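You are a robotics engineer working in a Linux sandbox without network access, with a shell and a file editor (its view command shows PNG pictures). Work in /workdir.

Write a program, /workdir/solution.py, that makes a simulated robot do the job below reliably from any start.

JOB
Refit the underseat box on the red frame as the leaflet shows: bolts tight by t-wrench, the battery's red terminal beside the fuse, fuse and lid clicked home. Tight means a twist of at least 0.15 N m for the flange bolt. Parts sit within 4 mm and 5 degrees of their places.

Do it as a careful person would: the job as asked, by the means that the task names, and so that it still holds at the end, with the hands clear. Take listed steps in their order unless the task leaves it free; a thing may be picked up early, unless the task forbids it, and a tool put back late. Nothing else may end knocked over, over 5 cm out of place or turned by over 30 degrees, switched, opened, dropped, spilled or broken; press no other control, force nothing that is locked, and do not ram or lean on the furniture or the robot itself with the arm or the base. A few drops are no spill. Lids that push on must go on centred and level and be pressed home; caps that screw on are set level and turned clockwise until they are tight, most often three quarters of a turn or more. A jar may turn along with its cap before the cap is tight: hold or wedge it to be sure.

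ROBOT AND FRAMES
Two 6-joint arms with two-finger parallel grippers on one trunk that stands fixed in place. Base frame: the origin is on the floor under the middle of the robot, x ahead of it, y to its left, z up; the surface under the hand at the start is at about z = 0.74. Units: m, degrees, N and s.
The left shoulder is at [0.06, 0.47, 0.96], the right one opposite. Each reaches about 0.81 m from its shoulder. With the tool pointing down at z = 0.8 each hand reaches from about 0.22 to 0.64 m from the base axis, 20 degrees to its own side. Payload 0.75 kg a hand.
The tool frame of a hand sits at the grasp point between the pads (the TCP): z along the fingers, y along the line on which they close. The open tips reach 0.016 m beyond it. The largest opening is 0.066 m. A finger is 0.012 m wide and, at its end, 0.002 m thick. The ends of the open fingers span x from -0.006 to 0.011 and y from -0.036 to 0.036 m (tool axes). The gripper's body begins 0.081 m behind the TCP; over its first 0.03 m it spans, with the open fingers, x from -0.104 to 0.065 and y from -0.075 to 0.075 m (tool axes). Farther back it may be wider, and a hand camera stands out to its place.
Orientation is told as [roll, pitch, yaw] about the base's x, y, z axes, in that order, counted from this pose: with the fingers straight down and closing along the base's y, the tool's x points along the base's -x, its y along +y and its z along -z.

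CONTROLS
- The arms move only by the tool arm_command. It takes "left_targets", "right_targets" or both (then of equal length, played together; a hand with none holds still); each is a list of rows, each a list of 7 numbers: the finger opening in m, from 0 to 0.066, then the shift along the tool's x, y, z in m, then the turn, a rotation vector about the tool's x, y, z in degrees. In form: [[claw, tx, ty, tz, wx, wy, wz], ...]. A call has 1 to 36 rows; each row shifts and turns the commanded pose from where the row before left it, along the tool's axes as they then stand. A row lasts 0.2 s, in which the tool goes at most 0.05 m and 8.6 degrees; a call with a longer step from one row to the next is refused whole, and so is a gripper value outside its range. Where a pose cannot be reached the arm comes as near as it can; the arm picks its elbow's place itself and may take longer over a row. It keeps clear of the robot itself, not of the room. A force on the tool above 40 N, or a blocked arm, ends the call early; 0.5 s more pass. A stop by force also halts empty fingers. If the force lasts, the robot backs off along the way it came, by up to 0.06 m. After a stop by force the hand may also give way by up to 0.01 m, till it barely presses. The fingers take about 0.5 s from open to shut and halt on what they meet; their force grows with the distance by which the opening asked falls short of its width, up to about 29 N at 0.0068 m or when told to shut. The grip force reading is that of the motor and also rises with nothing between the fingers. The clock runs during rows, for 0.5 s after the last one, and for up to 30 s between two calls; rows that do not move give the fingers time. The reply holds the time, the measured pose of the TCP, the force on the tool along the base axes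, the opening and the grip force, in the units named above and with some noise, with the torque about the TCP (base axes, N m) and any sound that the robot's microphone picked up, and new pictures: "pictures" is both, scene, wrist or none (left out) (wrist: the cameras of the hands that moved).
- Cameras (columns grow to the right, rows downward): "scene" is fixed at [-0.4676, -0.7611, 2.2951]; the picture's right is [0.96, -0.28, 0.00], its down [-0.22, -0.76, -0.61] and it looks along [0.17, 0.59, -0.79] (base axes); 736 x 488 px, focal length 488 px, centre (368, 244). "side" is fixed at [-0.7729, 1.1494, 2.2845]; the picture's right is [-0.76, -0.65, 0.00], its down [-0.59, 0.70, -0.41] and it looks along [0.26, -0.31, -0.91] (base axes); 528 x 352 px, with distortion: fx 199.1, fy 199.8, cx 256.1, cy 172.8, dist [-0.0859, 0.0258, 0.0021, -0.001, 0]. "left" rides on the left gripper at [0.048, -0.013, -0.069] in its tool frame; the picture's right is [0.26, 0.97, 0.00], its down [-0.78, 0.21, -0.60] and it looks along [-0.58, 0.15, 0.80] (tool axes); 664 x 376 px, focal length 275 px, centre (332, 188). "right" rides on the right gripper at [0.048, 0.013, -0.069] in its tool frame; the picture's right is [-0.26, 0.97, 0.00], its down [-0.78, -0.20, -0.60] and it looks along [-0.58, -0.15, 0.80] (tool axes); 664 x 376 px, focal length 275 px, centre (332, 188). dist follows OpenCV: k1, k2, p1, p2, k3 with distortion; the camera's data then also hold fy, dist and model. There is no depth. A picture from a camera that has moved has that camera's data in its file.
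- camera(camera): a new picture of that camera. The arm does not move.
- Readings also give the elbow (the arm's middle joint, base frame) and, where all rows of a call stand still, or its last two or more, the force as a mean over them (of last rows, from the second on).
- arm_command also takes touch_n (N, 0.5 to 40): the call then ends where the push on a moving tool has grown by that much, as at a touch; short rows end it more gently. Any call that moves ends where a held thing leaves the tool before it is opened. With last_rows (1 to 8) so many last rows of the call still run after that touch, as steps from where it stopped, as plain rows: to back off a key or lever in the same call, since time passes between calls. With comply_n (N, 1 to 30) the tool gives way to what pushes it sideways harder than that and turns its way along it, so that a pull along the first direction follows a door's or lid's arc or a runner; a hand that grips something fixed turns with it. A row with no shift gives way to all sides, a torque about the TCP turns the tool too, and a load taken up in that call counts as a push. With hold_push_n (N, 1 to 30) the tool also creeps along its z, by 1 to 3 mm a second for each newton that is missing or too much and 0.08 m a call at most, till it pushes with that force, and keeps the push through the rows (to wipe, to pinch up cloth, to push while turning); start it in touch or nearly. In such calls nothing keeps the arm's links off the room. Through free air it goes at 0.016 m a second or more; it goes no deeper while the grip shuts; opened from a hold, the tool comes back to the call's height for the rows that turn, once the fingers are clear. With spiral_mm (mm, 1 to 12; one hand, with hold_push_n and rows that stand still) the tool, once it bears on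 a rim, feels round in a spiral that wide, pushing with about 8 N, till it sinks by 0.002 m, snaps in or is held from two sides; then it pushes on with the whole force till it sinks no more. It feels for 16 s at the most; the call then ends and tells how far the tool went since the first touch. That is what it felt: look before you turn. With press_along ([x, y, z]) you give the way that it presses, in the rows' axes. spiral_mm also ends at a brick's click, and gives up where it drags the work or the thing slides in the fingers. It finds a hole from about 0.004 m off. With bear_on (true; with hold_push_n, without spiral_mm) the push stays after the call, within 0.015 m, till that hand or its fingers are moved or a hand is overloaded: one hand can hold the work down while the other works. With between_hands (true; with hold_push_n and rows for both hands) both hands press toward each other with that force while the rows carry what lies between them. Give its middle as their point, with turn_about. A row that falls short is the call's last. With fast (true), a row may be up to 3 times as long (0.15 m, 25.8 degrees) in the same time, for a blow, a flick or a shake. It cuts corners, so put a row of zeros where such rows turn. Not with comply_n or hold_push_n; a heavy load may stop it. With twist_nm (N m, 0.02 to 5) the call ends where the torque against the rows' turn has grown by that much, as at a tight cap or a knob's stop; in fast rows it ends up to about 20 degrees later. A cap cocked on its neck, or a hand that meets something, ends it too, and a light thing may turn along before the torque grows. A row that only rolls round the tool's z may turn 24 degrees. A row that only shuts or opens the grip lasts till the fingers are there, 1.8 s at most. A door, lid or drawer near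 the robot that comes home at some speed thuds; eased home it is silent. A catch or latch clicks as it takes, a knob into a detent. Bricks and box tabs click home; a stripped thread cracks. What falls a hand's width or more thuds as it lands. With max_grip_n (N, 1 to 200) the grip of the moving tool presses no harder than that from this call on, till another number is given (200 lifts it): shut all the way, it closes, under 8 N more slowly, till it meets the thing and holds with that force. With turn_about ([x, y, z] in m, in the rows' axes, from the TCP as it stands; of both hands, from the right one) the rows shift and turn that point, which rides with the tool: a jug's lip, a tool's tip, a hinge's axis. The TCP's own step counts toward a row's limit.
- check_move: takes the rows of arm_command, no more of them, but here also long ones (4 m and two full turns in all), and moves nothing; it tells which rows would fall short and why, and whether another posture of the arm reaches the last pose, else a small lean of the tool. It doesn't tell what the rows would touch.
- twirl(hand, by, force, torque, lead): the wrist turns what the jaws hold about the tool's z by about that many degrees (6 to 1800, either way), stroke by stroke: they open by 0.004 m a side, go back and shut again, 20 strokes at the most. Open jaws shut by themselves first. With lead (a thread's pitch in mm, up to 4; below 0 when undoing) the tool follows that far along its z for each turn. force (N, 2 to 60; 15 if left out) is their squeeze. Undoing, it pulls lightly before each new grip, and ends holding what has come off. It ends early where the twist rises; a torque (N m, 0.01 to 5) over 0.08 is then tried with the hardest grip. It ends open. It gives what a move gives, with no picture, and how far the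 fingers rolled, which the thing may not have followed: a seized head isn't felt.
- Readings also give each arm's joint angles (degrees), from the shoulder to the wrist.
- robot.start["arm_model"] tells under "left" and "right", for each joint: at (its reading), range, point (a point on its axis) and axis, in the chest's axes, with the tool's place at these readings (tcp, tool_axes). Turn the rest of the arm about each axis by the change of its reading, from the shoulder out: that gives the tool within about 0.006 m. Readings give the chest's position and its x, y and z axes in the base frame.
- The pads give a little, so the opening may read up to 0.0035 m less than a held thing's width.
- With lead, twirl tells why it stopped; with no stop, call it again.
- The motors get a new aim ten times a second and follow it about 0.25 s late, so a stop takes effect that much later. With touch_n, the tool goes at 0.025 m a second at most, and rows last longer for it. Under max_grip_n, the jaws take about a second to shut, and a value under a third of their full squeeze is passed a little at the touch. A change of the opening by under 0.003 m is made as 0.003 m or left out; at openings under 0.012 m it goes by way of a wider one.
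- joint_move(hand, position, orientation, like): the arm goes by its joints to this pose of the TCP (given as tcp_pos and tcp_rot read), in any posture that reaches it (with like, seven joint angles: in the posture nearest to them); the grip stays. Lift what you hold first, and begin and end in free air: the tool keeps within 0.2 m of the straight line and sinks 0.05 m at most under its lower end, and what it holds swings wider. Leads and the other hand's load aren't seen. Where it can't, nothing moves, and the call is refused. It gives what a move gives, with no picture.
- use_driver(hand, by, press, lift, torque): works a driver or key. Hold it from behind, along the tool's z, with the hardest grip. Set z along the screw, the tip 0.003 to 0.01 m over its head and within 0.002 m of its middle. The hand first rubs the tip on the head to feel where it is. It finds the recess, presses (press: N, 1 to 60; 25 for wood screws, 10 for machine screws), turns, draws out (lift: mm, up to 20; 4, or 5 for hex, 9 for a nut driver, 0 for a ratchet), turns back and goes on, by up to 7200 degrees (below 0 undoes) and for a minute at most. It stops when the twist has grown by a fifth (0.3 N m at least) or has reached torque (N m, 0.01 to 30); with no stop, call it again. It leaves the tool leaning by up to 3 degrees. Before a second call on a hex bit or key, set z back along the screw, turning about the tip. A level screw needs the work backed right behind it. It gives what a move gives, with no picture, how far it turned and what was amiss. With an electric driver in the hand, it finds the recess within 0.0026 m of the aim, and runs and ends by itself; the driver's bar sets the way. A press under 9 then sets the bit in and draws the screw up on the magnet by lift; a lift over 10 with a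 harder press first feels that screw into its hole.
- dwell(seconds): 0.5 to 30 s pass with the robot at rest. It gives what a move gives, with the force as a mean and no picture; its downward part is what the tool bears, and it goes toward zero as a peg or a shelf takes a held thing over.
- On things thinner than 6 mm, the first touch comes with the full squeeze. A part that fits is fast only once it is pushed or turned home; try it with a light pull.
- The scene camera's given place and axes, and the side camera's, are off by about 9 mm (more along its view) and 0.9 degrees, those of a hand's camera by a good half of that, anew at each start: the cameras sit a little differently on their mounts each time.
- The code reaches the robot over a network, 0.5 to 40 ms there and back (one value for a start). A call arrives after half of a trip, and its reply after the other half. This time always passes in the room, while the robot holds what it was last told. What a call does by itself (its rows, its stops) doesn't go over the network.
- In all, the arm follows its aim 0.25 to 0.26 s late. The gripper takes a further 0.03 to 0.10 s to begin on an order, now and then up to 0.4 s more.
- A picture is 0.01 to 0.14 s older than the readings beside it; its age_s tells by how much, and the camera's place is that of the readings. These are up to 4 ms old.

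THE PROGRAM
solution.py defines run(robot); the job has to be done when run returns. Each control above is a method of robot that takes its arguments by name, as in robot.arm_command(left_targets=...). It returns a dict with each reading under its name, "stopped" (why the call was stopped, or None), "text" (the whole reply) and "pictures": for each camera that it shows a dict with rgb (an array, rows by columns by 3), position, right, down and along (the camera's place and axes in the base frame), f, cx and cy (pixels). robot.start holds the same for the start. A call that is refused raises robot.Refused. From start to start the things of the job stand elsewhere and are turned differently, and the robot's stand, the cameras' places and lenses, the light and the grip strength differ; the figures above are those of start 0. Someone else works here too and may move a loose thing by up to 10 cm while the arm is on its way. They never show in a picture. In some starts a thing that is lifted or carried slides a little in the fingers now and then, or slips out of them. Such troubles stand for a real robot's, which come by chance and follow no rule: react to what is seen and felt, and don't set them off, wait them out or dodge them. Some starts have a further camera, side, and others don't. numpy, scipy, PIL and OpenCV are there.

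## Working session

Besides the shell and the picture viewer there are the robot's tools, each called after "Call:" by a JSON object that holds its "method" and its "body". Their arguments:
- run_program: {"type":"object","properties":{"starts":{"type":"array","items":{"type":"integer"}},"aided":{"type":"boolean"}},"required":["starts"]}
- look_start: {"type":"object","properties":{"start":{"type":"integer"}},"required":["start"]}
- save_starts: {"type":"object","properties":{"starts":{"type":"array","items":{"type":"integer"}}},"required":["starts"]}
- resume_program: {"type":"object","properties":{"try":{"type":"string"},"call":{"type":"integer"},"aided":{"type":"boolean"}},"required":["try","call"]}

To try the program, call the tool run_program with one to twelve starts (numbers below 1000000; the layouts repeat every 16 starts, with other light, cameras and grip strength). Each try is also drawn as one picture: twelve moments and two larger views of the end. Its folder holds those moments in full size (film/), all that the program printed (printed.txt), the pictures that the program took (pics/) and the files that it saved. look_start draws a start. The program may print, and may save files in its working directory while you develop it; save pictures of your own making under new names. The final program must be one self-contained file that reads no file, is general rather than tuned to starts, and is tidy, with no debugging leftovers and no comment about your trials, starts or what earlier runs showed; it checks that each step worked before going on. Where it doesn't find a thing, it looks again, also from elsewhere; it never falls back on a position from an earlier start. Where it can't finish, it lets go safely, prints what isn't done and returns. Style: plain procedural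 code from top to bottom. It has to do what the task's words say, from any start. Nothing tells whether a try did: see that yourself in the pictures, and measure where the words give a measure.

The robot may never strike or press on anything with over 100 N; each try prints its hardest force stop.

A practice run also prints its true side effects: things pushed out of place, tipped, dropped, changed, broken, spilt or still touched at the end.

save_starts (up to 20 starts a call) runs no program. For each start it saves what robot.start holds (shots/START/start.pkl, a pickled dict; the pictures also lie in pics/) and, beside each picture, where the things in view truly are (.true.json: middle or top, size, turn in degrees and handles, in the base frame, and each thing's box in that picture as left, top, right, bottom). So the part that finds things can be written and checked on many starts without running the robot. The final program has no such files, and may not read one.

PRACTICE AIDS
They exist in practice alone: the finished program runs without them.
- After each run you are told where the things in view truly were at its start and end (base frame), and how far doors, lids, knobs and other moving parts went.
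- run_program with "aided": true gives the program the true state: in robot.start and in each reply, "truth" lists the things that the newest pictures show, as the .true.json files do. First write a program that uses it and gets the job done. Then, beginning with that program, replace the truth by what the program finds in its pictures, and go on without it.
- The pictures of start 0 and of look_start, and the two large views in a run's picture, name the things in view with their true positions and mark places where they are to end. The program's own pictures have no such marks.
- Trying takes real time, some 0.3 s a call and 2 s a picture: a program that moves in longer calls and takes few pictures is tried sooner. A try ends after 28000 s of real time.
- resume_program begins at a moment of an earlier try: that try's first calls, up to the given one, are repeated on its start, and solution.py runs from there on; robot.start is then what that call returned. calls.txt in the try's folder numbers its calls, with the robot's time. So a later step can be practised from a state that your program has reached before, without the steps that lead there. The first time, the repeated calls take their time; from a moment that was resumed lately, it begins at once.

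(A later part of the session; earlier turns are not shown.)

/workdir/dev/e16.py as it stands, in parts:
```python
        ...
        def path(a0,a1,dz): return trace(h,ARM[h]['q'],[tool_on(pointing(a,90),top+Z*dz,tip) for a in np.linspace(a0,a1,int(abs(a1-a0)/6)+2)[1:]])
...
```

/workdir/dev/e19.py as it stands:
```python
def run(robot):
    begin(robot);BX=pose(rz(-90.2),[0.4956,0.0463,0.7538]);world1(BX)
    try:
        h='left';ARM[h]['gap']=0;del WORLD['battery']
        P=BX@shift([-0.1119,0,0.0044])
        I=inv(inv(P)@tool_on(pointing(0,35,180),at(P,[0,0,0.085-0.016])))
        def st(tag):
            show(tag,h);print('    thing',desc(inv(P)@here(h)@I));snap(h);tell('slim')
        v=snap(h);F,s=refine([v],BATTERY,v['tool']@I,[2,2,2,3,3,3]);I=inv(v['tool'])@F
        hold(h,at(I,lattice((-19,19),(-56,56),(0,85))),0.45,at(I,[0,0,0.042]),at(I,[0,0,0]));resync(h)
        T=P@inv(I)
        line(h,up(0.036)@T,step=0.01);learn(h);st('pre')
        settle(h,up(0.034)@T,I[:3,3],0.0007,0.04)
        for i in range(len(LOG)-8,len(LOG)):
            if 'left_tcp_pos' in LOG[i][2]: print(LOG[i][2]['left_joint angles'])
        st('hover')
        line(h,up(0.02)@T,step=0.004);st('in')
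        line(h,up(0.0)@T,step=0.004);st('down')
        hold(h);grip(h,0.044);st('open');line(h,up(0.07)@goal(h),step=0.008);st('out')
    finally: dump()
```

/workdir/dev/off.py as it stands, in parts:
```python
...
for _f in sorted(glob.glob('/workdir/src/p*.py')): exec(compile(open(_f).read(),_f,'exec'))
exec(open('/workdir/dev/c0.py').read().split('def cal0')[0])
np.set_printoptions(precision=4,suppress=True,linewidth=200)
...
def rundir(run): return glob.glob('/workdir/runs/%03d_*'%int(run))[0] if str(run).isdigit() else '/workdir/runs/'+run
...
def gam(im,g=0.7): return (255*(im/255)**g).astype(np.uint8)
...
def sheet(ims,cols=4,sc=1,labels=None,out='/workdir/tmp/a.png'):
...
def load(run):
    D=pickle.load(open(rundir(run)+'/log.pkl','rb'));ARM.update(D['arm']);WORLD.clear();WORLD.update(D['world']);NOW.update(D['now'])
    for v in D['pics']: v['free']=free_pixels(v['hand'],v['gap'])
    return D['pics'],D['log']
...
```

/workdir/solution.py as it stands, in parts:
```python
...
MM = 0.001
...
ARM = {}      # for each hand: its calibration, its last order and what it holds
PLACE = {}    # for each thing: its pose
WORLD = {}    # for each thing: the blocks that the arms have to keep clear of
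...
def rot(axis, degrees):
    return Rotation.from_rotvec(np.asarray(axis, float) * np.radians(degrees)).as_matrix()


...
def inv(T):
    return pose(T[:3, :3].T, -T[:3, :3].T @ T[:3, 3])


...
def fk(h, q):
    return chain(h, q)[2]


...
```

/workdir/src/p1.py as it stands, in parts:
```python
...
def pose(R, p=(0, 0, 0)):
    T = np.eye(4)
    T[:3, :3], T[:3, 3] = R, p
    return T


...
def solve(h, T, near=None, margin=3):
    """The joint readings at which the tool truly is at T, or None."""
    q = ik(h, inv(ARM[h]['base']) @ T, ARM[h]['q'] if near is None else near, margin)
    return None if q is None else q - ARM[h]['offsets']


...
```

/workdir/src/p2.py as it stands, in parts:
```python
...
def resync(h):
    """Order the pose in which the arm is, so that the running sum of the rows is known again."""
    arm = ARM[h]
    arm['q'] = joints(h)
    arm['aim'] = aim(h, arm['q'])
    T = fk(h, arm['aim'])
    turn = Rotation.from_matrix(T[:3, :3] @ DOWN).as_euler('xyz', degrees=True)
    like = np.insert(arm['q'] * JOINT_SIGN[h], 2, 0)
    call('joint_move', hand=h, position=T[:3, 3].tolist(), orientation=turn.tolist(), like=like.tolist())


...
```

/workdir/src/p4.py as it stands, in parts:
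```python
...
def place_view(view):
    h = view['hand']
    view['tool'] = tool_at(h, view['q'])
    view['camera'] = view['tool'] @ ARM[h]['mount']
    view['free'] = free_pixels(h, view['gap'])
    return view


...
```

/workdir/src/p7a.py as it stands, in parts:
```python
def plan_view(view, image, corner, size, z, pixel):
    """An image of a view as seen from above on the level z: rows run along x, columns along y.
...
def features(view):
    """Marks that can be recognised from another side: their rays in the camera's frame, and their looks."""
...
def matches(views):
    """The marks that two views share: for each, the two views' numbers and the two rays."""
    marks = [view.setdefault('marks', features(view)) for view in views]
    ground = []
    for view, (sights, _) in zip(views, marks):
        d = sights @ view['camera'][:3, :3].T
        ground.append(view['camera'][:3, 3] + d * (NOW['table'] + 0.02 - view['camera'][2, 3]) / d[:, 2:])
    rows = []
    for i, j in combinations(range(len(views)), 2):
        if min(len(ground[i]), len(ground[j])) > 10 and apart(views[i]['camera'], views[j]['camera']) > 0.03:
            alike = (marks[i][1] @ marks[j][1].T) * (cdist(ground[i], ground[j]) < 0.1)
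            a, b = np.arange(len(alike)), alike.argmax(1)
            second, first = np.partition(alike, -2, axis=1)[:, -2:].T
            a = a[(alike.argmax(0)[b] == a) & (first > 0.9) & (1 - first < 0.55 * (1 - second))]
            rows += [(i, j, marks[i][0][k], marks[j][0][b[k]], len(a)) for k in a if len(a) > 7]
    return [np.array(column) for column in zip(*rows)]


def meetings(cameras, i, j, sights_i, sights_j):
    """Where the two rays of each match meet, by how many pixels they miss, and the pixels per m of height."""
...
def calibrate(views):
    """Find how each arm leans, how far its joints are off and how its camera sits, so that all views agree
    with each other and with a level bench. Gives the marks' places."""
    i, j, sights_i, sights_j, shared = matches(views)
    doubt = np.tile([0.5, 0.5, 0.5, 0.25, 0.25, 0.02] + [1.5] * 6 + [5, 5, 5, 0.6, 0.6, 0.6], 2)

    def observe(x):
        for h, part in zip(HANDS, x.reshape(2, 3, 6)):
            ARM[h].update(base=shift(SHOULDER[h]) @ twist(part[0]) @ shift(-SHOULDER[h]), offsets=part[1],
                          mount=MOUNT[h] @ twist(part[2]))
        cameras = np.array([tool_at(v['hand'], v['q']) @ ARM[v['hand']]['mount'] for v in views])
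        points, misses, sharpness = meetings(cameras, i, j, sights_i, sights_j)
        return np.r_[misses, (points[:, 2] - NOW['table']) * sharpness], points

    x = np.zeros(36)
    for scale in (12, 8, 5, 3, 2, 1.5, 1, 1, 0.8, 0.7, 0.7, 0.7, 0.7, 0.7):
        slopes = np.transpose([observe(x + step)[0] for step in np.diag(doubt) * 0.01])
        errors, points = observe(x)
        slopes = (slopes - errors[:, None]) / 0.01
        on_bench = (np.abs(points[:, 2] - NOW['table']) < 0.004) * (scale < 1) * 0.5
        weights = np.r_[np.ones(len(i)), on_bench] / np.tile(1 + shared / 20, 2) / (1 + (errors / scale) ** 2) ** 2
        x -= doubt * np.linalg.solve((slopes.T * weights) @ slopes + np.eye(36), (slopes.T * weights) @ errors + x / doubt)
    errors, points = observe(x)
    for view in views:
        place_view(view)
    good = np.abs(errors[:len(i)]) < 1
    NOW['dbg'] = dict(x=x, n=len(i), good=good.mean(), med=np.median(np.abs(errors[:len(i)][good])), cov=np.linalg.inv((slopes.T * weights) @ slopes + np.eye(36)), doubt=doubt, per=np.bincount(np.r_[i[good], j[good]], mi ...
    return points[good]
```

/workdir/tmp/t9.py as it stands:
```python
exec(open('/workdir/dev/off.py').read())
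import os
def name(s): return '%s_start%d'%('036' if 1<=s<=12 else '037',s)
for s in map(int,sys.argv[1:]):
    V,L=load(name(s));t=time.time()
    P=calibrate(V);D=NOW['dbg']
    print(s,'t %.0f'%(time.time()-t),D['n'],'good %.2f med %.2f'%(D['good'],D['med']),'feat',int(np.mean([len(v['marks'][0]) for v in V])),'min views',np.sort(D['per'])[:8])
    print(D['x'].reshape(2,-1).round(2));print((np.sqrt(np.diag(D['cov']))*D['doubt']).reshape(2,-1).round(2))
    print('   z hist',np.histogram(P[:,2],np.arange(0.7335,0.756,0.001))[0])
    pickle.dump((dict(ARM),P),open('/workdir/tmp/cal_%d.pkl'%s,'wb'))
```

```bash
cd /workdir; export OMP_NUM_THREADS=1; python - <<'EOF'
s=open('/workdir/src/p7a.py').read()
s=s.replace("[0.5, 0.5, 0.5, 0.25, 0.25, 0.02] + [1.5] * 6 + [5, 5, 5, 0.6, 0.6, 0.6]","[1, 1, 0.7, 0.3, 0.3, 0.02] + [1, 1, 1, 2.5, 2.5, 2] + [4, 4, 9, 0.3, 0.3, 0.3]")
s=s.replace("(12, 8, 5, 3, 2, 1.5, 1, 1, 0.8, 0.7, 0.7, 0.7, 0.7, 0.7)","(40, 25, 15, 10, 6, 4, 3, 2, 1.5, 1, 0.9, 0.8, 0.8, 0.8)")
s=s.replace("[view.setdefault('marks', features(view)) for view in views]","[features(view) for view in views]").replace("< 0.1)","< 0.12)")
open('/workdir/src/p7a.py','w').write(s)
s=open('/workdir/tmp/t9.py').read()
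s=s.replace(""",'feat',int(np.mean([len(v['marks'][0]) for v in V]))""","")
open('/workdir/tmp/t9.py','w').write(s)
EOF
(python tmp/t9.py 0 1 2 3 4 5 6 7 8 9 > tmp/o1.txt & python tmp/t9.py 10 11 12 13 14 15 17 18 19 20 >tmp/o2.txt; wait); grep -A2 " t " tmp/o1.txt tmp/o2.txt -h | grep -v '^--'
```

```text
0 t 27 13451 good 0.78 med 0.24 min views [140 184 197 235 276 313 317 339]
[[-0.07  1.19  0.03 -0.1   0.17  0.    0.01 -0.17 -0.   -1.13 -0.68 -0.71 -5.51 -0.16  1.1  -0.12  0.2   0.16]
 [ 0.07 -1.19  0.1   0.09  0.07 -0.   -1.1  -0.16  0.05  2.27  0.79  0.23 -2.26  5.51  6.39 -0.48 -0.02  0.  ]]
1 t 31 26596 good 0.82 med 0.22 min views [123 217 261 456 470 489 514 522]
[[-0.04 -0.47  1.44  0.06  0.01 -0.   -0.6   0.36  0.13  1.58 -2.11 -1.27  0.92  3.08 -0.74  0.13 -0.43 -0.36]
 [ 0.04  0.47  1.69  0.07 -0.36 -0.   -0.03  0.65  0.15 -0.44 -1.23  2.03 -0.43  1.68 -2.94  0.55 -0.21 -0.1 ]]
2 t 26 27134 good 0.89 med 0.17 min views [254 306 412 537 577 636 655 685]
[[ 0.01 -0.33  0.87 -0.   -0.16  0.    0.1   0.01  0.31 -0.5   0.57  1.19 -0.77  1.73 -3.65  0.27 -0.04  0.  ]
 [-0.02  0.33 -0.7  -0.1   0.25  0.    0.14  0.11 -0.62 -0.93  2.52 -0.4   0.69 -1.43 17.19  0.06 -0.25 -0.2 ]]
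3 t 28 12762 good 0.77 med 0.23 min views [117 131 183 185 220 241 263 277]
[[-0.   -0.73  0.11  0.01 -0.05 -0.   -0.61 -0.08  0.25  1.99 -0.6  -1.25  2.31  5.67  1.85 -0.06 -0.28 -0.26]
 [ 0.    0.73 -0.06 -0.1   0.18  0.    0.59  0.17 -0.46 -1.5  -0.04  1.28 -5.33 -2.12 -0.04  0.24 -0.28 -0.14]]
4 t 26 23527 good 0.84 med 0.22 min views [242 259 280 342 426 526 569 597]
[[-0.08 -2.    1.13  0.35 -0.17 -0.   -1.48  0.19  0.03  4.21 -0.07 -3.5   0.5   3.93  2.3   0.01  0.23  0.07]
 [ 0.08  2.   -0.92  0.02  0.31  0.    0.18 -0.26 -0.12 -1.19  1.47 -2.63  2.07  1.62 -7.46 -0.18  0.13  0.01]]
5 t 24 15505 good 0.85 med 0.21 min views [ 89 119 149 195 206 219 222 223]
[[ 0.02 -1.79 -0.22  0.19  0.61 -0.   -0.8  -0.58 -0.13  2.77  2.04  3.72  1.63  1.61 -3.   -0.34 -0.09  0.03]
 [-0.02  1.79  0.29 -0.   -0.45  0.    1.16  0.61  0.06 -3.28  0.63  2.28  3.1   1.35 -4.54  0.23 -0.17 -0.08]]
6 t 23 14963 good 0.80 med 0.25 min views [ 46 123 134 248 260 304 382 399]
[[  0.01  -1.52  -0.5    0.04   0.73  -0.    -0.52  -0.76   0.02   0.85  -1.24  -0.08  -1.68  -2.75  16.28  -0.16   0.03   0.03]
 [ -0.01   1.52  -0.18  -0.2   -0.26   0.     0.7    0.5   -0.53  -3.21   1.06   0.17   1.76  -2.43 -12.07  -0.17  -0.17  -0.13]]
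7 t 32 19023 good 0.77 med 0.27 min views [157 203 211 228 281 297 399 419]
[[ 0.02 -0.9   0.92  0.04 -0.19 -0.   -0.65  0.21  0.44  2.08 -2.13  2.01 -1.11  3.83 -6.24 -0.31  0.2   0.21]
 [-0.02  0.9   1.2  -0.2   0.08  0.    0.9   0.15 -0.13 -2.81 -1.45  0.01 -1.56  0.9  10.35 -0.18  0.2   0.16]]
8 t 20 18247 good 0.86 med 0.21 min views [186 264 415 463 490 496 512 531]
[[-0.13  1.12  0.14 -0.12 -0.07 -0.   -0.52  0.07  0.06 -1.3  -1.18 -0.54  3.03 -0.69  5.33  0.14 -0.14 -0.14]
 [ 0.13 -1.12  0.16  0.02  0.22 -0.   -1.57 -0.02 -0.15  1.57  3.7   0.43  5.71 -0.56 -5.23 -0.34 -0.03 -0.04]]
9 t 22 13525 good 0.78 med 0.24 min views [  1 115 138 194 214 234 299 308]
[[ 0.11  1.4   0.09  0.08 -0.1   0.    1.    0.36 -0.45 -0.76  3.36  2.55  1.33  0.31  2.19  0.47  0.01  0.07]
 [-0.11 -1.4  -0.52 -0.01  0.16  0.    0.78  0.27 -0.87  0.45 -0.27 -3.57 -0.14  1.88  2.26 -0.25 -0.14 -0.2 ]]
10 t 22 14365 good 0.63 med 0.28 min views [ 11  50  59  70  96 184 191 211]
[[-0.27  0.51  0.63  0.18  0.28 -0.   -1.89 -0.19 -0.31  1.15 -5.59  2.24 -1.11  1.79  6.8  -0.01 -0.18 -0.07]
 [ 0.27 -0.51  0.17  0.05 -0.01 -0.   -2.58 -0.25  0.35  2.74  1.71  4.71  1.78  1.21  8.55  0.08  0.14  0.22]]
11 t 30 17888 good 0.80 med 0.22 min views [ 66 100 137 257 271 282 295 324]
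[[ 0.07 -0.61  1.02 -0.12 -0.23 -0.   -0.12  0.59 -0.04 -0.03 -0.05 -2.55 -0.28  1.63 10.59  0.36  0.09 -0.01]
 [-0.07  0.61 -0.18 -0.06  0.09  0.    1.29  0.15  0.24 -4.3  -0.15 -0.67 -2.45  1.94 -8.67 -0.28  0.16  0.11]]
12 t 19 16426 good 0.83 med 0.20 min views [150 188 237 242 294 328 342 410]
[[-0.02  1.15 -0.15 -0.02  0.22  0.    0.21 -0.12 -0.22 -0.99  1.09 -0.06  2.09 -6.06  2.74  0.08  0.14  0.09]
 [ 0.02 -1.15 -0.01  0.19 -0.03 -0.   -0.48 -0.01  0.08  1.18  1.19 -2.03 -2.41  1.47 -4.89  0.16 -0.18 -0.18]]
13 t 25 15842 good 0.83 med 0.22 min views [129 234 239 266 312 347 377 420]
[[ 0.06  2.43  0.09 -0.16  0.04  0.    1.51 -0.15  0.04 -4.99 -0.7   1.11  3.32  0.28  3.07 -0.56 -0.12 -0.08]
 [-0.06 -2.43 -0.12  0.03 -0.12 -0.   -0.56  0.17 -0.2   1.38  0.12  2.05 -1.22 -4.04 -0.68 -0.16  0.09  0.13]]
14 t 21 20474 good 0.87 med 0.21 min views [133 146 151 169 234 269 273 300]
[[-0.03  0.24  0.42  0.04  0.11 -0.   -0.26  0.17 -0.34  0.87 -0.36 -1.42  2.88 -4.08  4.4   0.13  0.19  0.09]
 [ 0.03 -0.24  0.38  0.01 -0.04 -0.   -0.3  -0.11  0.29  0.96 -1.24  3.24 -2.69  0.39  9.74  0.35 -0.39 -0.19]]
15 t 22 17639 good 0.80 med 0.21 min views [ 74  99 102 197 198 230 234 260]
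[[-0.02  0.03  1.16 -0.   -0.11 -0.   -0.42  0.61 -0.23  0.52 -0.59  1.42  4.67 -0.7   1.48 -0.36 -0.42 -0.3 ]
 [ 0.02 -0.03  0.23  0.22 -0.06  0.    0.07  0.53  0.09 -0.79 -0.07 -2.68  3.58 -0.45 -5.66 -0.48  0.28  0.12]]
17 t 24 15453 good 0.77 med 0.24 min views [ 96 108 152 184 189 204 221 267]
[[-0.04 -0.38  1.48  0.07  0.07 -0.   -0.68  0.39  0.15  1.59 -2.12 -1.91 -0.42 -9.35  3.99 -0.47 -0.15 -0.16]
 [ 0.04  0.38  1.12  0.09 -0.26 -0.   -0.03  0.66  0.17 -0.42 -1.22  1.9  -0.29 -4.44  8.85 -0.22 -0.11 -0.03]]
18 t 33 26828 good 0.86 med 0.21 min views [313 385 444 453 495 549 691 707]
[[ 0.01 -0.23  0.64 -0.07 -0.13  0.    0.05  0.02  0.29 -0.5   0.61  1.25 -0.47  3.06 16.03  0.34 -0.01  0.03]
 [-0.01  0.23 -0.53 -0.17  0.26  0.    0.12  0.04 -0.54 -0.92  2.52 -0.36  0.75 -0.97 -2.84  0.3   0.23  0.15]]
19 t 26 14988 good 0.79 med 0.23 min views [118 138 193 243 252 286 324 356]
[[-0.   -0.53  0.6   0.05 -0.02 -0.   -0.65  0.    0.14  2.   -0.58 -1.21 -0.13 -1.77 -7.77  0.06 -0.08 -0.09]
 [ 0.    0.53 -0.15 -0.11  0.17  0.    0.58  0.11 -0.42 -1.46 -0.04  0.94  1.51 -0.35  4.59 -0.33  0.18  0.16]]
20 t 20 17923 good 0.79 med 0.23 min views [120 177 247 247 384 429 465 483]
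[[-0.07 -2.07  0.64  0.35 -0.19 -0.   -1.44  0.15  0.03  4.21 -0.06 -3.52 -4.59 -1.1  11.35  0.01  0.06 -0.03]
 [ 0.07  2.07 -0.59  0.02  0.22  0.    0.21 -0.08 -0.27 -1.22  1.49 -2.73 -0.36 -4.37 15.45  0.2  -0.16 -0.2 ]]
```

```bash
cd /workdir; export OMP_NUM_THREADS=1; cat > dev/sv.py <<'EOF'
"calibrated survey views"
exec(open('/workdir/dev/off.py').read())
sys.path.insert(0,'/workdir/dev');from truth import W
STARTS=list(range(16))+[17,18,19,20]
def sv(s):
    V,L=load('%s_start%d'%('036' if 1<=s<=12 else '037',s));A,P=pickle.load(open('/workdir/tmp/cal_%d.pkl'%s,'rb'));ARM.update(A);WORLD.clear();PLACE.clear()
    for v in V: place_view(v)
    T={}
    for v in V:
        for t in v['truth'] or []: T[t['name'],tuple(np.round(np.array(t['centre'])/0.01).astype(int))]=t
    TT=[]
    for t in T.values():
        if not any(u['name']==t['name'] and np.linalg.norm(np.subtract(u['centre'],t['centre']))<0.005 for u in TT): TT.append(t)
    return V,P,TT
EOF
cat > tmp/t10.py <<'EOF'
exec(open('/workdir/dev/sv.py').read())
ims=[]
for s in(1,7,10,13):
    V,P,T=sv(s);wx,wy=W[s%16];c=np.array([wx-0.18,wy-0.5]);size=(500,620)
    S=[]
    for v in V:
        f,m,_=plan_view(v,v['rgb'],c,size,0.746,MM);f=f.astype(np.float32);f[~m]=np.nan
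        if m.any(): S.append(f)
    ims.append(gam(np.nan_to_num(np.nanmedian(S,0)),0.8))
sheet(ims,2,1.2)
for s in STARTS:
    V,P,T=sv(s);print(s,[(t['centre'],t['yaw'],t['tilt']) for t in T if 'fuse' in t['name'] or 'leaf' in t['name']],[(t['centre'],t['tilt']) for t in T if 'bolt' in t['name']])
EOF
python tmp/t10.py 2>&1 | grep -v Warn
```

```text
0 [([0.307, 0.223, 0.748], -166.0, 87), ([0.794, 0.387, 0.873], -88.0, 0)] [([0.442, 0.474, 0.747], 106), ([0.388, 0.484, 0.755], 100), ([0.429, 0.415, 0.747], 106), ([0.363, 0.324, 0.755], 92)]
1 [([0.472, 0.202, 0.753], 7.0, 96), ([0.816, 0.107, 0.873], -95.0, 0)] [([0.354, 0.322, 0.747], 106), ([0.394, 0.195, 0.749], 180), ([0.341, 0.216, 0.747], 106), ([0.375, 0.156, 0.747], 106)]
2 [([0.352, 0.134, 0.748], -7.0, 87), ([0.821, 0.039, 0.873], -90.0, 0)] [([0.389, 0.214, 0.746], 65), ([0.475, 0.179, 0.747], 106), ([0.387, 0.081, 0.747], 106), ([0.359, 0.253, 0.747], 106)]
3 [([0.497, 0.318, 0.748], 175.0, 87), ([0.808, 0.279, 0.873], -87.0, 0)] [([0.454, 0.346, 0.747], 106), ([0.321, 0.437, 0.747], 106), ([0.339, 0.399, 0.747], 100), ([0.301, 0.259, 0.747], 106)]
4 [([0.352, -0.098, 0.748], -123.0, 87), ([0.875, 0.206, 0.873], -92.0, 0)] [([0.476, 0.361, 0.747], 106), ([0.409, 0.264, 0.755], 107), ([0.483, 0.251, 0.747], 100), ([0.384, 0.184, 0.747], 106)]
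5 [([0.381, 0.125, 0.748], 139.0, 87), ([0.897, 0.225, 0.873], -92.0, 0)] [([0.482, 0.405, 0.755], 100), ([0.531, 0.334, 0.747], 106), ([0.401, 0.307, 0.747], 106), ([0.452, 0.215, 0.747], 106)]
6 [([0.501, 0.393, 0.748], -92.0, 87), ([0.852, 0.289, 0.873], -94.0, 0)] [([0.433, 0.433, 0.755], 100), ([0.388, 0.273, 0.749], 180), ([0.482, 0.327, 0.747], 106), ([0.487, 0.235, 0.747], 106)]
7 [([0.424, 0.314, 0.753], 0.0, 106), ([0.794, 0.161, 0.873], -89.0, 0)] [([0.369, 0.386, 0.755], 106), ([0.322, 0.339, 0.747], 106), ([0.431, 0.241, 0.747], 106), ([0.523, 0.297, 0.747], 106)]
8 [([0.419, 0.27, 0.748], 106.0, 87), ([0.774, 0.214, 0.873], -92.0, 0)] [([0.321, 0.404, 0.755], 100), ([0.414, 0.345, 0.747], 106), ([0.282, 0.334, 0.747], 106), ([0.274, 0.285, 0.747], 106)]
9 [([0.465, 0.394, 0.748], 80.0, 87), ([0.713, 0.119, 0.873], -90.0, 0)] [([0.418, 0.211, 0.747], 106), ([0.331, 0.22, 0.746], 65), ([0.309, 0.125, 0.747], 106), ([0.321, 0.325, 0.75], 175)]
10 [([0.405, 0.282, 0.748], -127.0, 87), ([0.78, 0.187, 0.873], -90.0, 0)] [([0.399, 0.213, 0.747], 101), ([0.412, 0.188, 0.747], 100), ([0.363, 0.265, 0.755], 100), ([0.298, 0.242, 0.749], 177)]
11 [([0.307, 0.36, 0.748], -142.0, 87), ([0.817, 0.18, 0.873], -89.0, 0)] [([0.461, 0.221, 0.747], 106), ([0.46, 0.188, 0.747], 106), ([0.427, 0.347, 0.746], 65), ([0.36, 0.284, 0.755], 100)]
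12 [([0.693, 0.316, 0.748], -48.0, 87), ([0.866, 0.314, 0.873], -91.0, 0)] [([0.457, 0.403, 0.755], 100), ([0.363, 0.358, 0.747], 106), ([0.394, 0.39, 0.747], 99), ([0.356, 0.312, 0.747], 106)]
13 [([0.518, 0.188, 0.758], 119.0, 87), ([0.814, 0.333, 0.873], -93.0, 0)] [([0.403, 0.461, 0.755], 100), ([0.397, 0.283, 0.747], 106), ([0.493, 0.35, 0.747], 106), ([0.423, 0.368, 0.749], 180)]
14 [([0.318, 0.099, 0.748], 106.0, 87), ([0.819, 0.1, 0.873], -90.0, 0)] [([0.432, 0.277, 0.747], 100), ([0.438, 0.132, 0.746], 65), ([0.517, 0.166, 0.747], 106), ([0.389, 0.081, 0.747], 100)]
15 [([0.285, 0.104, 0.748], 148.0, 87), ([0.813, 0.193, 0.873], -89.0, 0)] [([0.327, 0.301, 0.747], 106), ([0.456, 0.285, 0.746], 64), ([0.442, 0.234, 0.747], 106), ([0.489, 0.187, 0.747], 106)]
17 [([0.472, 0.202, 0.753], 7.0, 96), ([0.816, 0.107, 0.873], -95.0, 0)] [([0.394, 0.195, 0.749], 180), ([0.341, 0.216, 0.747], 106), ([0.375, 0.156, 0.747], 106), ([0.353, 0.322, 0.747], 106)]
18 [([0.352, 0.134, 0.748], -7.0, 87), ([0.821, 0.039, 0.873], -90.0, 0)] [([0.475, 0.179, 0.747], 106), ([0.359, 0.253, 0.747], 106), ([0.387, 0.081, 0.747], 106), ([0.389, 0.214, 0.746], 65)]
19 [([0.497, 0.318, 0.748], 175.0, 87), ([0.808, 0.279, 0.873], -87.0, 0)] [([0.321, 0.437, 0.747], 106), ([0.454, 0.346, 0.747], 106), ([0.339, 0.399, 0.747], 100), ([0.301, 0.259, 0.747], 106)]
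20 [([0.352, -0.098, 0.748], -123.0, 87), ([0.875, 0.206, 0.873], -92.0, 0)] [([0.476, 0.361, 0.747], 106), ([0.409, 0.264, 0.755], 107), ([0.483, 0.251, 0.747], 100), ([0.384, 0.184, 0.747], 106)]
```

View /workdir/tmp/a.png

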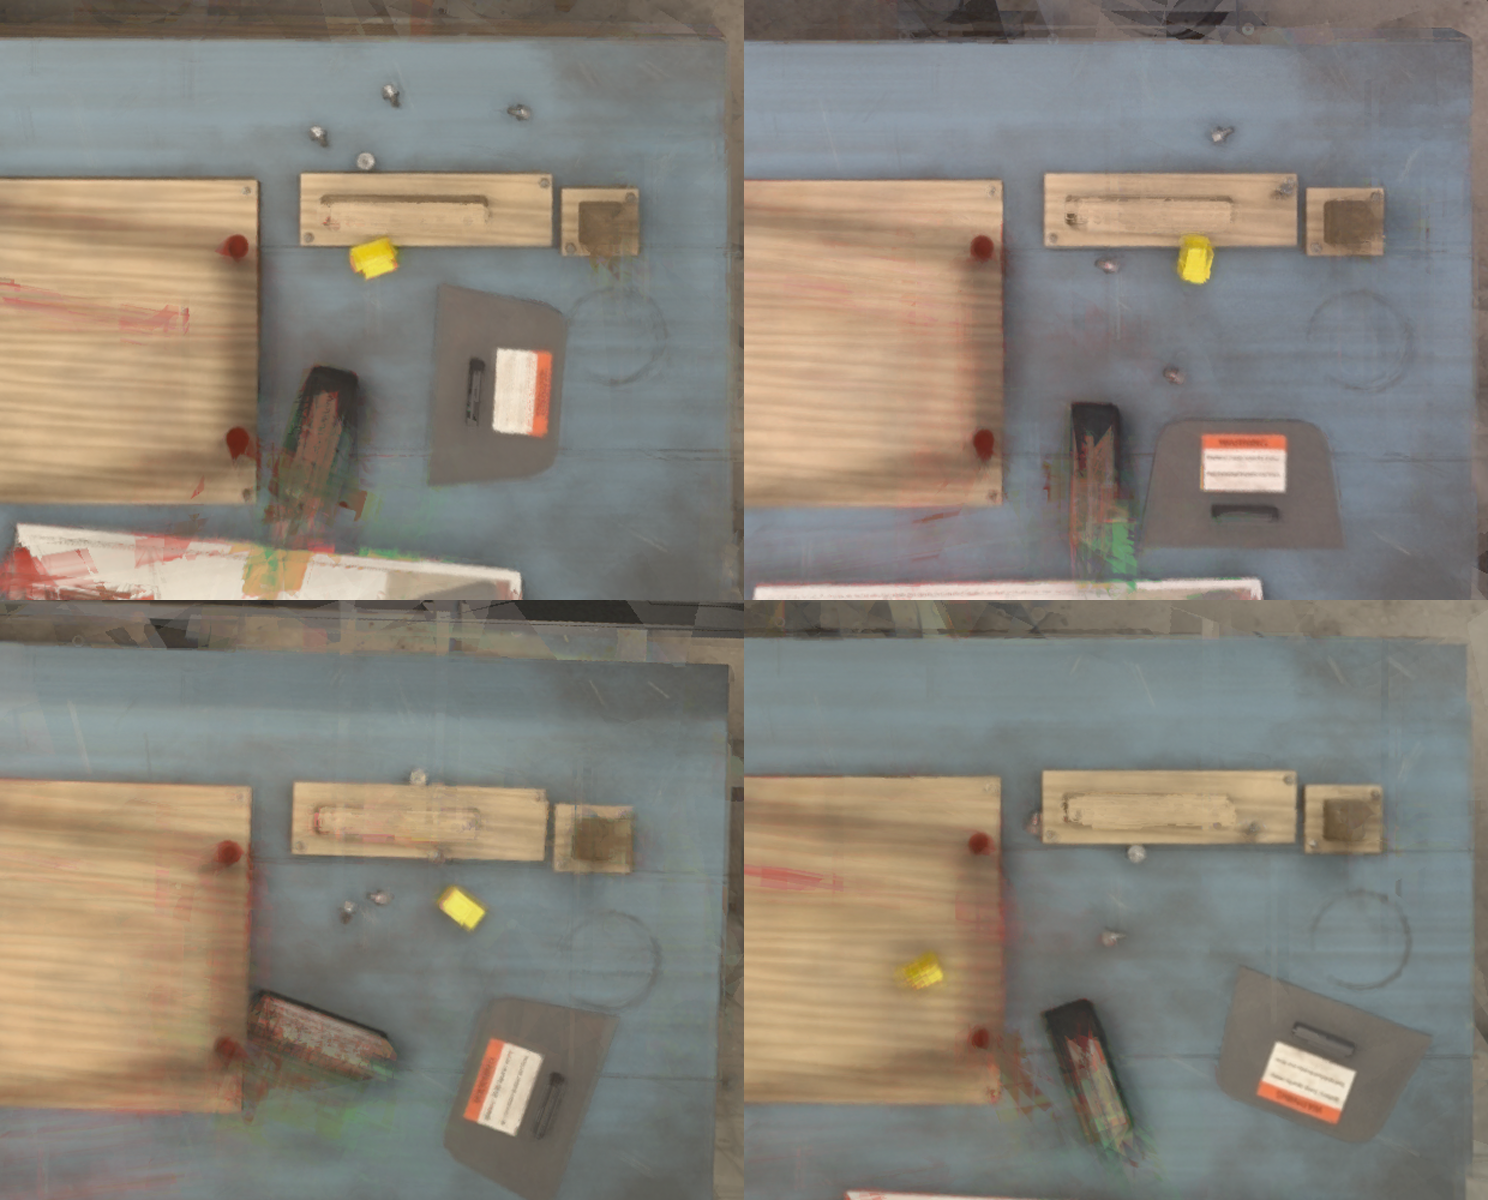

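```bash
cd /workdir; export OMP_NUM_THREADS=1; cat > tmp/t11.py <<'EOF'
exec(open('/workdir/dev/sv.py').read())
for s in(10,13):
    V,P,T=sv(s)
    i,j,a,b,n=matches(V);C=np.array([v['camera'] for v in V]);p,m,sh=meetings(C,i,j,a,b)
    hi=np.array([v['hand']=='right' for v in V])
    for tag,k in(('LL',~hi[i]&~hi[j]),('RR',hi[i]&hi[j]),('LR',hi[i]!=hi[j])):
        print(s,tag,k.sum(),np.percentile(np.abs(m[k]),[25,50,75,90]).round(2),np.histogram(p[k&(np.abs(m)<1),2],np.arange(0.7335,0.756,0.001))[0])
    if s==10: sheet([v['rgb'] for v in V],6,0.4,range(len(V)))
EOF
python tmp/t11.py
```

```text
10 LL 10203 [ 0.27  0.74  2.58 16.53] [ 73 113 105 192 319 558 482 343 329 437 305 152 102  91 105 122  87  68  52  55  61  40]
10 RR 3939 [0.16 0.36 0.85 6.38] [ 18  30  45  76  89 157 223 154 127  85  93 101 124 154 211 263 283 178 120  62  42  26]
10 LR 3368 [ 0.23  0.63  1.87 16.68] [ 12  13  21  31  73 112 174 132  93  76  57  42  58  67 112 169 189 161  89  54  36  17]
13 LL 7535 [0.13 0.3  0.63 1.75] [ 38  58 122 201 320 637 984 539 259 191 161 131 138 135 189 216 307 246 133  81  59  32]
13 RR 5810 [0.13 0.3  0.83 7.26] [ 22  52  55  97 164 293 435 273 170 134 222 216 141 109 140 252 339 187 109  60  54  29]
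13 LR 4700 [0.11 0.25 0.54 2.97] [  2   6  14  30  99 280 614 267  91  36  54  53  47  99 230 456 570 379 186  78  37  36]
```

```bash
cd /workdir; export OMP_NUM_THREADS=1; cat > tmp/t11.py <<'EOF'
exec(open('/workdir/dev/sv.py').read())
s=int(sys.argv[1])
V,P,T=sv(s)
i,j,a,b,n=matches(V);C0=np.array([v['camera'] for v in V])
def obs(x):
    C=np.array([pose(rot(y[3:],1)@c[:3,:3],c[:3,3]+y[:3]*MM) for c,y in zip(C0,x)]);p,m,sh=meetings(C,i,j,a,b);return np.r_[m,(p[:,2]-0.74)*sh],p
x=np.zeros((len(V),6));d=np.tile([3,3,3,.6,.6,.6],len(V));N=len(i)
for sc in(6,4,3,2,1.5,1,.8,.8,.8):
    e,p=obs(x);J=np.zeros((2*N,len(V)*6),np.float32)
    for v in range(len(V)):
        for k in range(6):
            y=x.copy();y[v,k]+=0.01;J[:,6*v+k]=(obs(y)[0]-e)/0.01
    w=np.r_[np.ones(N),(np.abs(p[:,2]-0.74)<0.004)*(sc<1)*0.5]/np.tile(1+n/20,2)/(1+(e/sc)**2)**2
    x-=np.linalg.solve((J.T*w)@J+np.diag(1/d**2),(J.T*w)@e+x.ravel()/d**2).reshape(-1,6)
e,p=obs(x);print(np.percentile(np.abs(e[:N]),[25,50,75,90]))
per=np.bincount(np.r_[i,j],np.tile(np.abs(e[:N])<1,2))
for v,y,c in zip(V,x,per): print(v['hand'][0],v['q'].round(),y.round(2),c)
EOF
python tmp/t11.py 10 > tmp/o1.txt & python tmp/t11.py 13 > tmp/o2.txt; wait; cat tmp/o1.txt; head -21 tmp/o2.txt
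```

```text
[0.0991 0.2543 0.7699 5.4061]
l [-53.  37.  50. -19. 108. -60.] [-0.01  0.04 -0.67  0.08 -0.02 -0.08] 694.0
l [  6.  18.  95. -59.  57. -66.] [-0.1  -0.53 -0.67  0.1   0.16 -0.17] 774.0
l [  6. -23. 107. -32. 113. -11.] [ 0.73 -0.68 -0.34  0.01  0.1  -0.  ] 1583.0
l [ -0. -71. 155. -43.  60. -73.] [ 1.94  0.13  0.41 -0.57 -0.09  0.11] 1391.0
l [  -7.  -20.  126.    9.   40. -117.] [ 0.55 -0.66 -0.92 -0.12  0.13 -0.05] 623.0
l [ -28.   18.   77.  -17.   47. -124.] [-0.11 -0.29 -0.51 -0.02  0.04 -0.21] 986.0
l [ -61.   -2.  102.    8.   34. -122.] [-1.17 -0.72 -0.7  -0.01  0.16 -0.34] 987.0
l [-69. -74. 149.   8.  88. -67.] [ 7.29  7.82  5.6   2.14 -3.22  3.11] 249.0
l [-73. -29. 125.  19.  94. -48.] [-12.6   -5.4    1.64  -1.85  -0.43   0.03] 984.0
l [ 21.  37.  36. -27.  95. -94.] [-1.92 -0.92 -2.63  0.42  0.35 -0.11] 620.0
l [-55. -14. 137. -90. -15. -52.] [ 0.81 -0.31  0.32  0.09  0.1  -0.08] 1441.0
l [-45.  26.  69.  -7.  79.  66.] [ 0.21  0.73 -0.91 -0.08  0.01 -0.06] 830.0
l [-48.  41.  36.  11. 116.  72.] [-0.67  0.53 -0.27 -0.23  0.1   0.02] 773.0
l [-69.  28.  69.  53.  94. 122.] [ 0.97 -0.18  0.24 -0.03  0.13  0.09] 1347.0
l [-68.  26.  84.  71.  56.  90.] [ 0.65  0.24  0.46  0.15  0.16 -0.07] 710.0
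l [-49.   5. 111.  62.  76.  60.] [ 0.37  0.41 -0.33 -0.03  0.12 -0.01] 1048.0
l [-75. -27. 135.  39.  39.  78.] [-0.03  0.32 -0.98 -0.04  0.29 -0.23] 411.0
l [ -8. -34. 134.  27.  75. 113.] [ 1.45 -0.11 -0.93 -0.03  0.17  0.02] 714.0
l [  0.   2. 103.   3.  58. 129.] [ 0.92  0.49 -0.81 -0.17  0.12 -0.05] 1418.0
l [ 20.  21.  61.  11. 111. 114.] [ 0.38 -0.33 -0.59 -0.12  0.11 -0.03] 1091.0
r [-10.   1. 114.  60.  88.  33.] [-0.15 -0.07 -0.3   0.15  0.17 -0.03] 666.0
r [-21. -26. 145.  67.  66.  15.] [-0.39  0.07 -0.25  0.11  0.15 -0.16] 657.0
r [22. 22. 94. 74. 45. 38.] [-0.23 -0.18  0.25 -0.04  0.12 -0.07] 477.0
r [ 41. -34. 147.  72.  40.  40.] [ 0.29 -0.66  0.5   0.19  0.21 -0.1 ] 621.0
r [  6.  -5. 114.  16.  43. 106.] [ 0.32  0.28 -0.16  0.12  0.08  0.04] 223.0
r [ 18. -45. 139.   4.  49. 124.] [-0.21  0.86 -0.02  0.05  0.04 -0.06] 294.0
r [ 61. -24. 104.   3.  83. 110.] [ 0.62  0.09 -0.35  0.05  0.12 -0.02] 485.0
r [ 56.   6. 100.  -9.  53.  63.] [-0.09 -0.34  0.09  0.05  0.09 -0.04] 456.0
r [-3. 14. 82.  5. 90. 87.] [0.42 0.26 1.27 0.1  0.06 0.03] 78.0
r [ -7.  34.  41.  30. 101.  57.] [ 0.28  0.18 -0.48 -0.05  0.15  0.02] 403.0
r [ 67.  44.  38.  -7.  79. 125.] [-0.08  0.    0.22 -0.03  0.06  0.03] 606.0
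r [ 71.  21.  57.   1. 116.  23.] [ 0.28 -0.25  0.23  0.06  0.14 -0.02] 706.0
r [ 54.  42.  38. -33. 101. -38.] [ 0.06 -0.11  0.52 -0.01  0.11  0.03] 394.0
r [ 73.  26.  72. -45.  78. -58.] [ 0.01  0.12  0.24 -0.    0.14 -0.09] 827.0
r [ 66.  -9. 106. -29. 111. -64.] [ 0.18 -0.55 -0.45  0.14  0.11 -0.09] 262.0
r [  17.   18.   84.  -31.  111. -101.] [-0.29  0.34  0.24  0.01  0.01 -0.05] 254.0
r [  3.  35.  52. -26.  89. -95.] [ 0.07 -0.01 -0.19  0.02  0.05  0.02] 63.0
r [  50.   13.   99.  -60.   54. -120.] [-0.31 -0.49 -0.22  0.07  0.06  0.03] 324.0
r [  28.  -26.  127.  -51.   63. -114.] [-0.05  0.01  0.2   0.03  0.04 -0.09] 313.0
r [  -0.  -12.  113.   11.   73. -118.] [-0.4  -0.14 -0.48  0.15  0.11  0.  ] 583.0
[0.0888 0.2217 0.5704 3.4724]
l [-78. -33. 127.   8.  84. -36.] [ 0.19  0.48 -0.38 -0.07 -0.02 -0.02] 676.0
l [-50.  -9. 118. -14.  44. -66.] [-0.01  0.46  0.05 -0.01 -0.   -0.04] 869.0
l [ -14.  -54.  141.  -12.   68. -107.] [ 0.13 -0.09 -0.07 -0.15 -0.16 -0.01] 830.0
l [ 16. -15. 114. -37.  59. -95.] [ 0.1  -0.09 -0.58 -0.04 -0.01 -0.03] 1407.0
l [ 13.  24.  81. -41.  60. -96.] [ 0.28 -0.25 -0.5   0.    0.02  0.03] 641.0
l [  15.   25.   40.  -19.  107. -102.] [-0.28  0.43 -0.41 -0.03 -0.01  0.07] 920.0
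l [-39.  27.  65.  10.  72. -87.] [ 0.11 -0.09  0.03  0.02 -0.03  0.06] 412.0
l [ -80.   38.   30.    5.   95. -126.] [-0.09 -0.04 -0.12  0.01 -0.05  0.17] 745.0
l [-25.   3. 121. -87.  43. -21.] [-0.41  0.13 -0.05 -0.05 -0.05 -0.03] 1098.0
l [-55. -15. 138. -89. -15. -51.] [-0.14  0.21 -0.33  0.02 -0.01 -0.09] 1326.0
l [-47.  43.  40.  10.  83.  29.] [-0.38  0.15 -0.08 -0.04 -0.05  0.1 ] 398.0
l [-40.  28.  62. -15. 113.  31.] [-0.23  0.21  0.11 -0.04 -0.07  0.01] 593.0
l [-76. -12. 117.  39.  58.  46.] [ 0.59  0.59  0.03  0.01 -0.01 -0.1 ] 613.0
l [-60.  20.  93.  45.  99.  94.] [-0.13  0.03 -0.05  0.01  0.   -0.02] 778.0
l [-68. -30. 140.  41.  92. 110.] [ 0.13  0.38 -0.5  -0.   -0.02  0.01] 325.0
l [-38.   3.  96.  28.  42. 128.] [-0.05  0.52 -0.08 -0.06 -0.04 -0.04] 1186.0
l [  9. -17. 121.  21.  39. 106.] [ 0.24  0.23 -0.4  -0.03  0.03 -0.  ] 881.0
l [-45. -42. 151.  60.  25. 129.] [-0.05 -0.52 -0.18 -0.01 -0.03 -0.04] 1399.0
l [ 20.  21.  60.  11. 111. 114.] [ 0.02  0.03 -0.7  -0.07  0.05  0.03] 723.0
l [-54.  30.  43.  33. 114. 128.] [-0.21  0.14  0.14 -0.06  0.01  0.08] 1164.0
```

```bash
cd /workdir; export OMP_NUM_THREADS=1; cat > tmp/t12.py <<'EOF'
exec(open('/workdir/dev/sv.py').read())
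import os
V,L=load('036_start10')
print(open(rundir('036_start10')+'/calls.txt').read().split('\n')[14:24])
for i in range(15,22):
    c,kw,r=L[i];print(i,c,len(kw.get('left_targets',[])),r.get('t'),r.get('left_joint angles'),r.get('left_wrist_force'),r['text'][:200].replace('\n','|') if 'reach' in r['text'] else '')
print(sorted(os.listdir(rundir('036_start10')+'/pics'))[:12])
for s in(10,13):
  V,L=load('036_start10' if s==10 else '037_start13');d=rundir('036_start10' if s==10 else '037_start13')
  fs=sorted(f for f in glob.glob(d+'/pics/*.json') if 'true' not in f and '000_' not in f)
  for f,v in list(zip(fs,V))[:20]:
    j=json.load(open(f));M=inv(fk(v['hand'],v['q']))@pose(np.c_[j['right'],j['down'],j['along']],j['position']);print(os.path.basename(f),(M[:3,3]*1000).round(1),j.get('age_s'))
EOF
python tmp/t12.py
```

```text
['15 26.4 s camera', '16 29.1 s arm_command', '17 29.2 s camera', '18 32.5 s arm_command', '19 32.6 s camera', '20 34.7 s arm_command', '21 34.7 s camera', '22 40.5 s arm_command', '23 40.5 s camera', '24 46.7 s arm_command']
15 arm_command 11 29.1 [61.5, -1.6, 0.0, 101.6, -8.1, 33.7, 122.4] [4.9, -7.5, 2.7] 
16 camera 0 None None None 
17 arm_command 16 32.5 [68.6, -73.6, 0.0, 149.0, -8.2, 88.3, 66.7] [1.8, -3.0, 3.0] t: 32.5|left_tcp_pos: [0.1141, 0.4108, 0.9875]|left_tcp_rot: [-12.1, -13.8, 0.6]|left_wrist_force: [1.8, -3.0, 3.0]|left_ft_torque: [-0.23, 0.0, -0.06]|left_finger_gap: 0.0659|left_finger_force: 0.1|l
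18 camera 0 None None None 
19 arm_command 8 34.7 [72.9, -29.2, 0.0, 124.9, -19.1, 94.1, 48.4] [-1.1, -1.1, 0.1] 
20 camera 0 None None None 
21 arm_command 26 40.5 [-21.1, 36.6, 0.0, 35.6, 27.5, 95.1, 93.7] [9.4, 3.1, 5.4] 
['000_left.json', '000_left.png', '000_right.json', '000_right.png', '000_scene.json', '000_scene.png', '000_side.json', '000_side.png', '006_left.json', '006_left.png', '009_left.json', '009_left.png']
006_left.json [ 48.4 -12.4 -69.3] 0.09
009_left.json [ 47.8 -12.6 -69.7] 0.081
011_left.json [ 47.9 -12.8 -70. ] 0.072
014_left.json [ 47.9 -12.8 -69.8] 0.087
016_left.json [ 47.7 -12.9 -69.7] 0.067
019_left.json [ 47.8 -12.7 -69.8] 0.072
021_left.json [ 48.2 -12.7 -69.8] 0.096
024_left.json [ 47.8 -12.4 -69.1] 0.087
026_left.json [ 48.1 -12.3 -69.6] 0.068
029_left.json [ 47.8 -12.4 -69.9] 0.069
032_left.json [ 48.3 -13.1 -70.2] 0.095
035_left.json [ 47.9 -13.  -69.6] 0.087
037_left.json [ 47.8 -13.1 -70.3] 0.067
040_left.json [ 47.9 -13.  -69.5] 0.082
042_left.json [ 48.2 -12.7 -69.9] 0.096
045_left.json [ 48.1 -13.  -69.7] 0.077
047_left.json [ 47.5 -12.4 -70. ] 0.091
050_left.json [ 48.2 -13.  -69.6] 0.082
052_left.json [ 48.1 -12.8 -69.8] 0.073
054_left.json [ 47.9 -13.1 -69.7] 0.087
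006_left.json [ 47.4 -13.  -69.7] 0.026
009_left.json [ 47.7 -13.1 -69.5] 0.025
011_left.json [ 48.3 -12.5 -69.6] 0.035
014_left.json [ 48.4 -12.3 -69.4] 0.035
016_left.json [ 48.3 -12.6 -69.6] 0.045
018_left.json [ 47.9 -13.1 -69.7] 0.046
021_left.json [ 47.9 -13.1 -69.7] 0.021
023_left.json [ 48.  -13.  -69.9] 0.04
026_left.json [ 48.3 -13.  -69.4] 0.025
028_left.json [ 48.1 -12.8 -69.2] 0.025
031_left.json [ 47.4 -12.3 -69.6] 0.03
033_left.json [ 47.7 -12.9 -69.8] 0.041
036_left.json [ 48.  -12.3 -69.5] 0.015
038_left.json [ 48.1 -12.6 -69.7] 0.025
041_left.json [ 48.  -12.5 -69.6] 0.035
043_left.json [ 48.3 -12.3 -69.3] 0.035
046_left.json [ 47.7 -12.3 -69.6] 0.043
048_left.json [ 48.3 -12.5 -69.3] 0.042
051_left.json [ 47.4 -12.5 -69.6] 0.025
053_left.json [ 48.2 -12.5 -69.8] 0.033
```

```bash
cd /workdir; export OMP_NUM_THREADS=1; cat > tmp/t12.py <<'EOF'
exec(open('/workdir/dev/sv.py').read())
V,P,T=sv(10);wx,wy=W[10];c=np.array([wx-0.22,wy-0.55]);size=(500,660)
ims=[]
for k in(2,3,7,8,9,10):
    v=V[k];f,m,_=plan_view(v,v['rgb'],c,size,0.746,MM);f=f.copy();f[::50,:]=255;f[:,::50]=255;ims.append(gam(f*m[...,None]))
sheet(ims,3,0.8,(2,3,7,8,9,10))
EOF
python tmp/t12.py
```

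```text
(no output)
```

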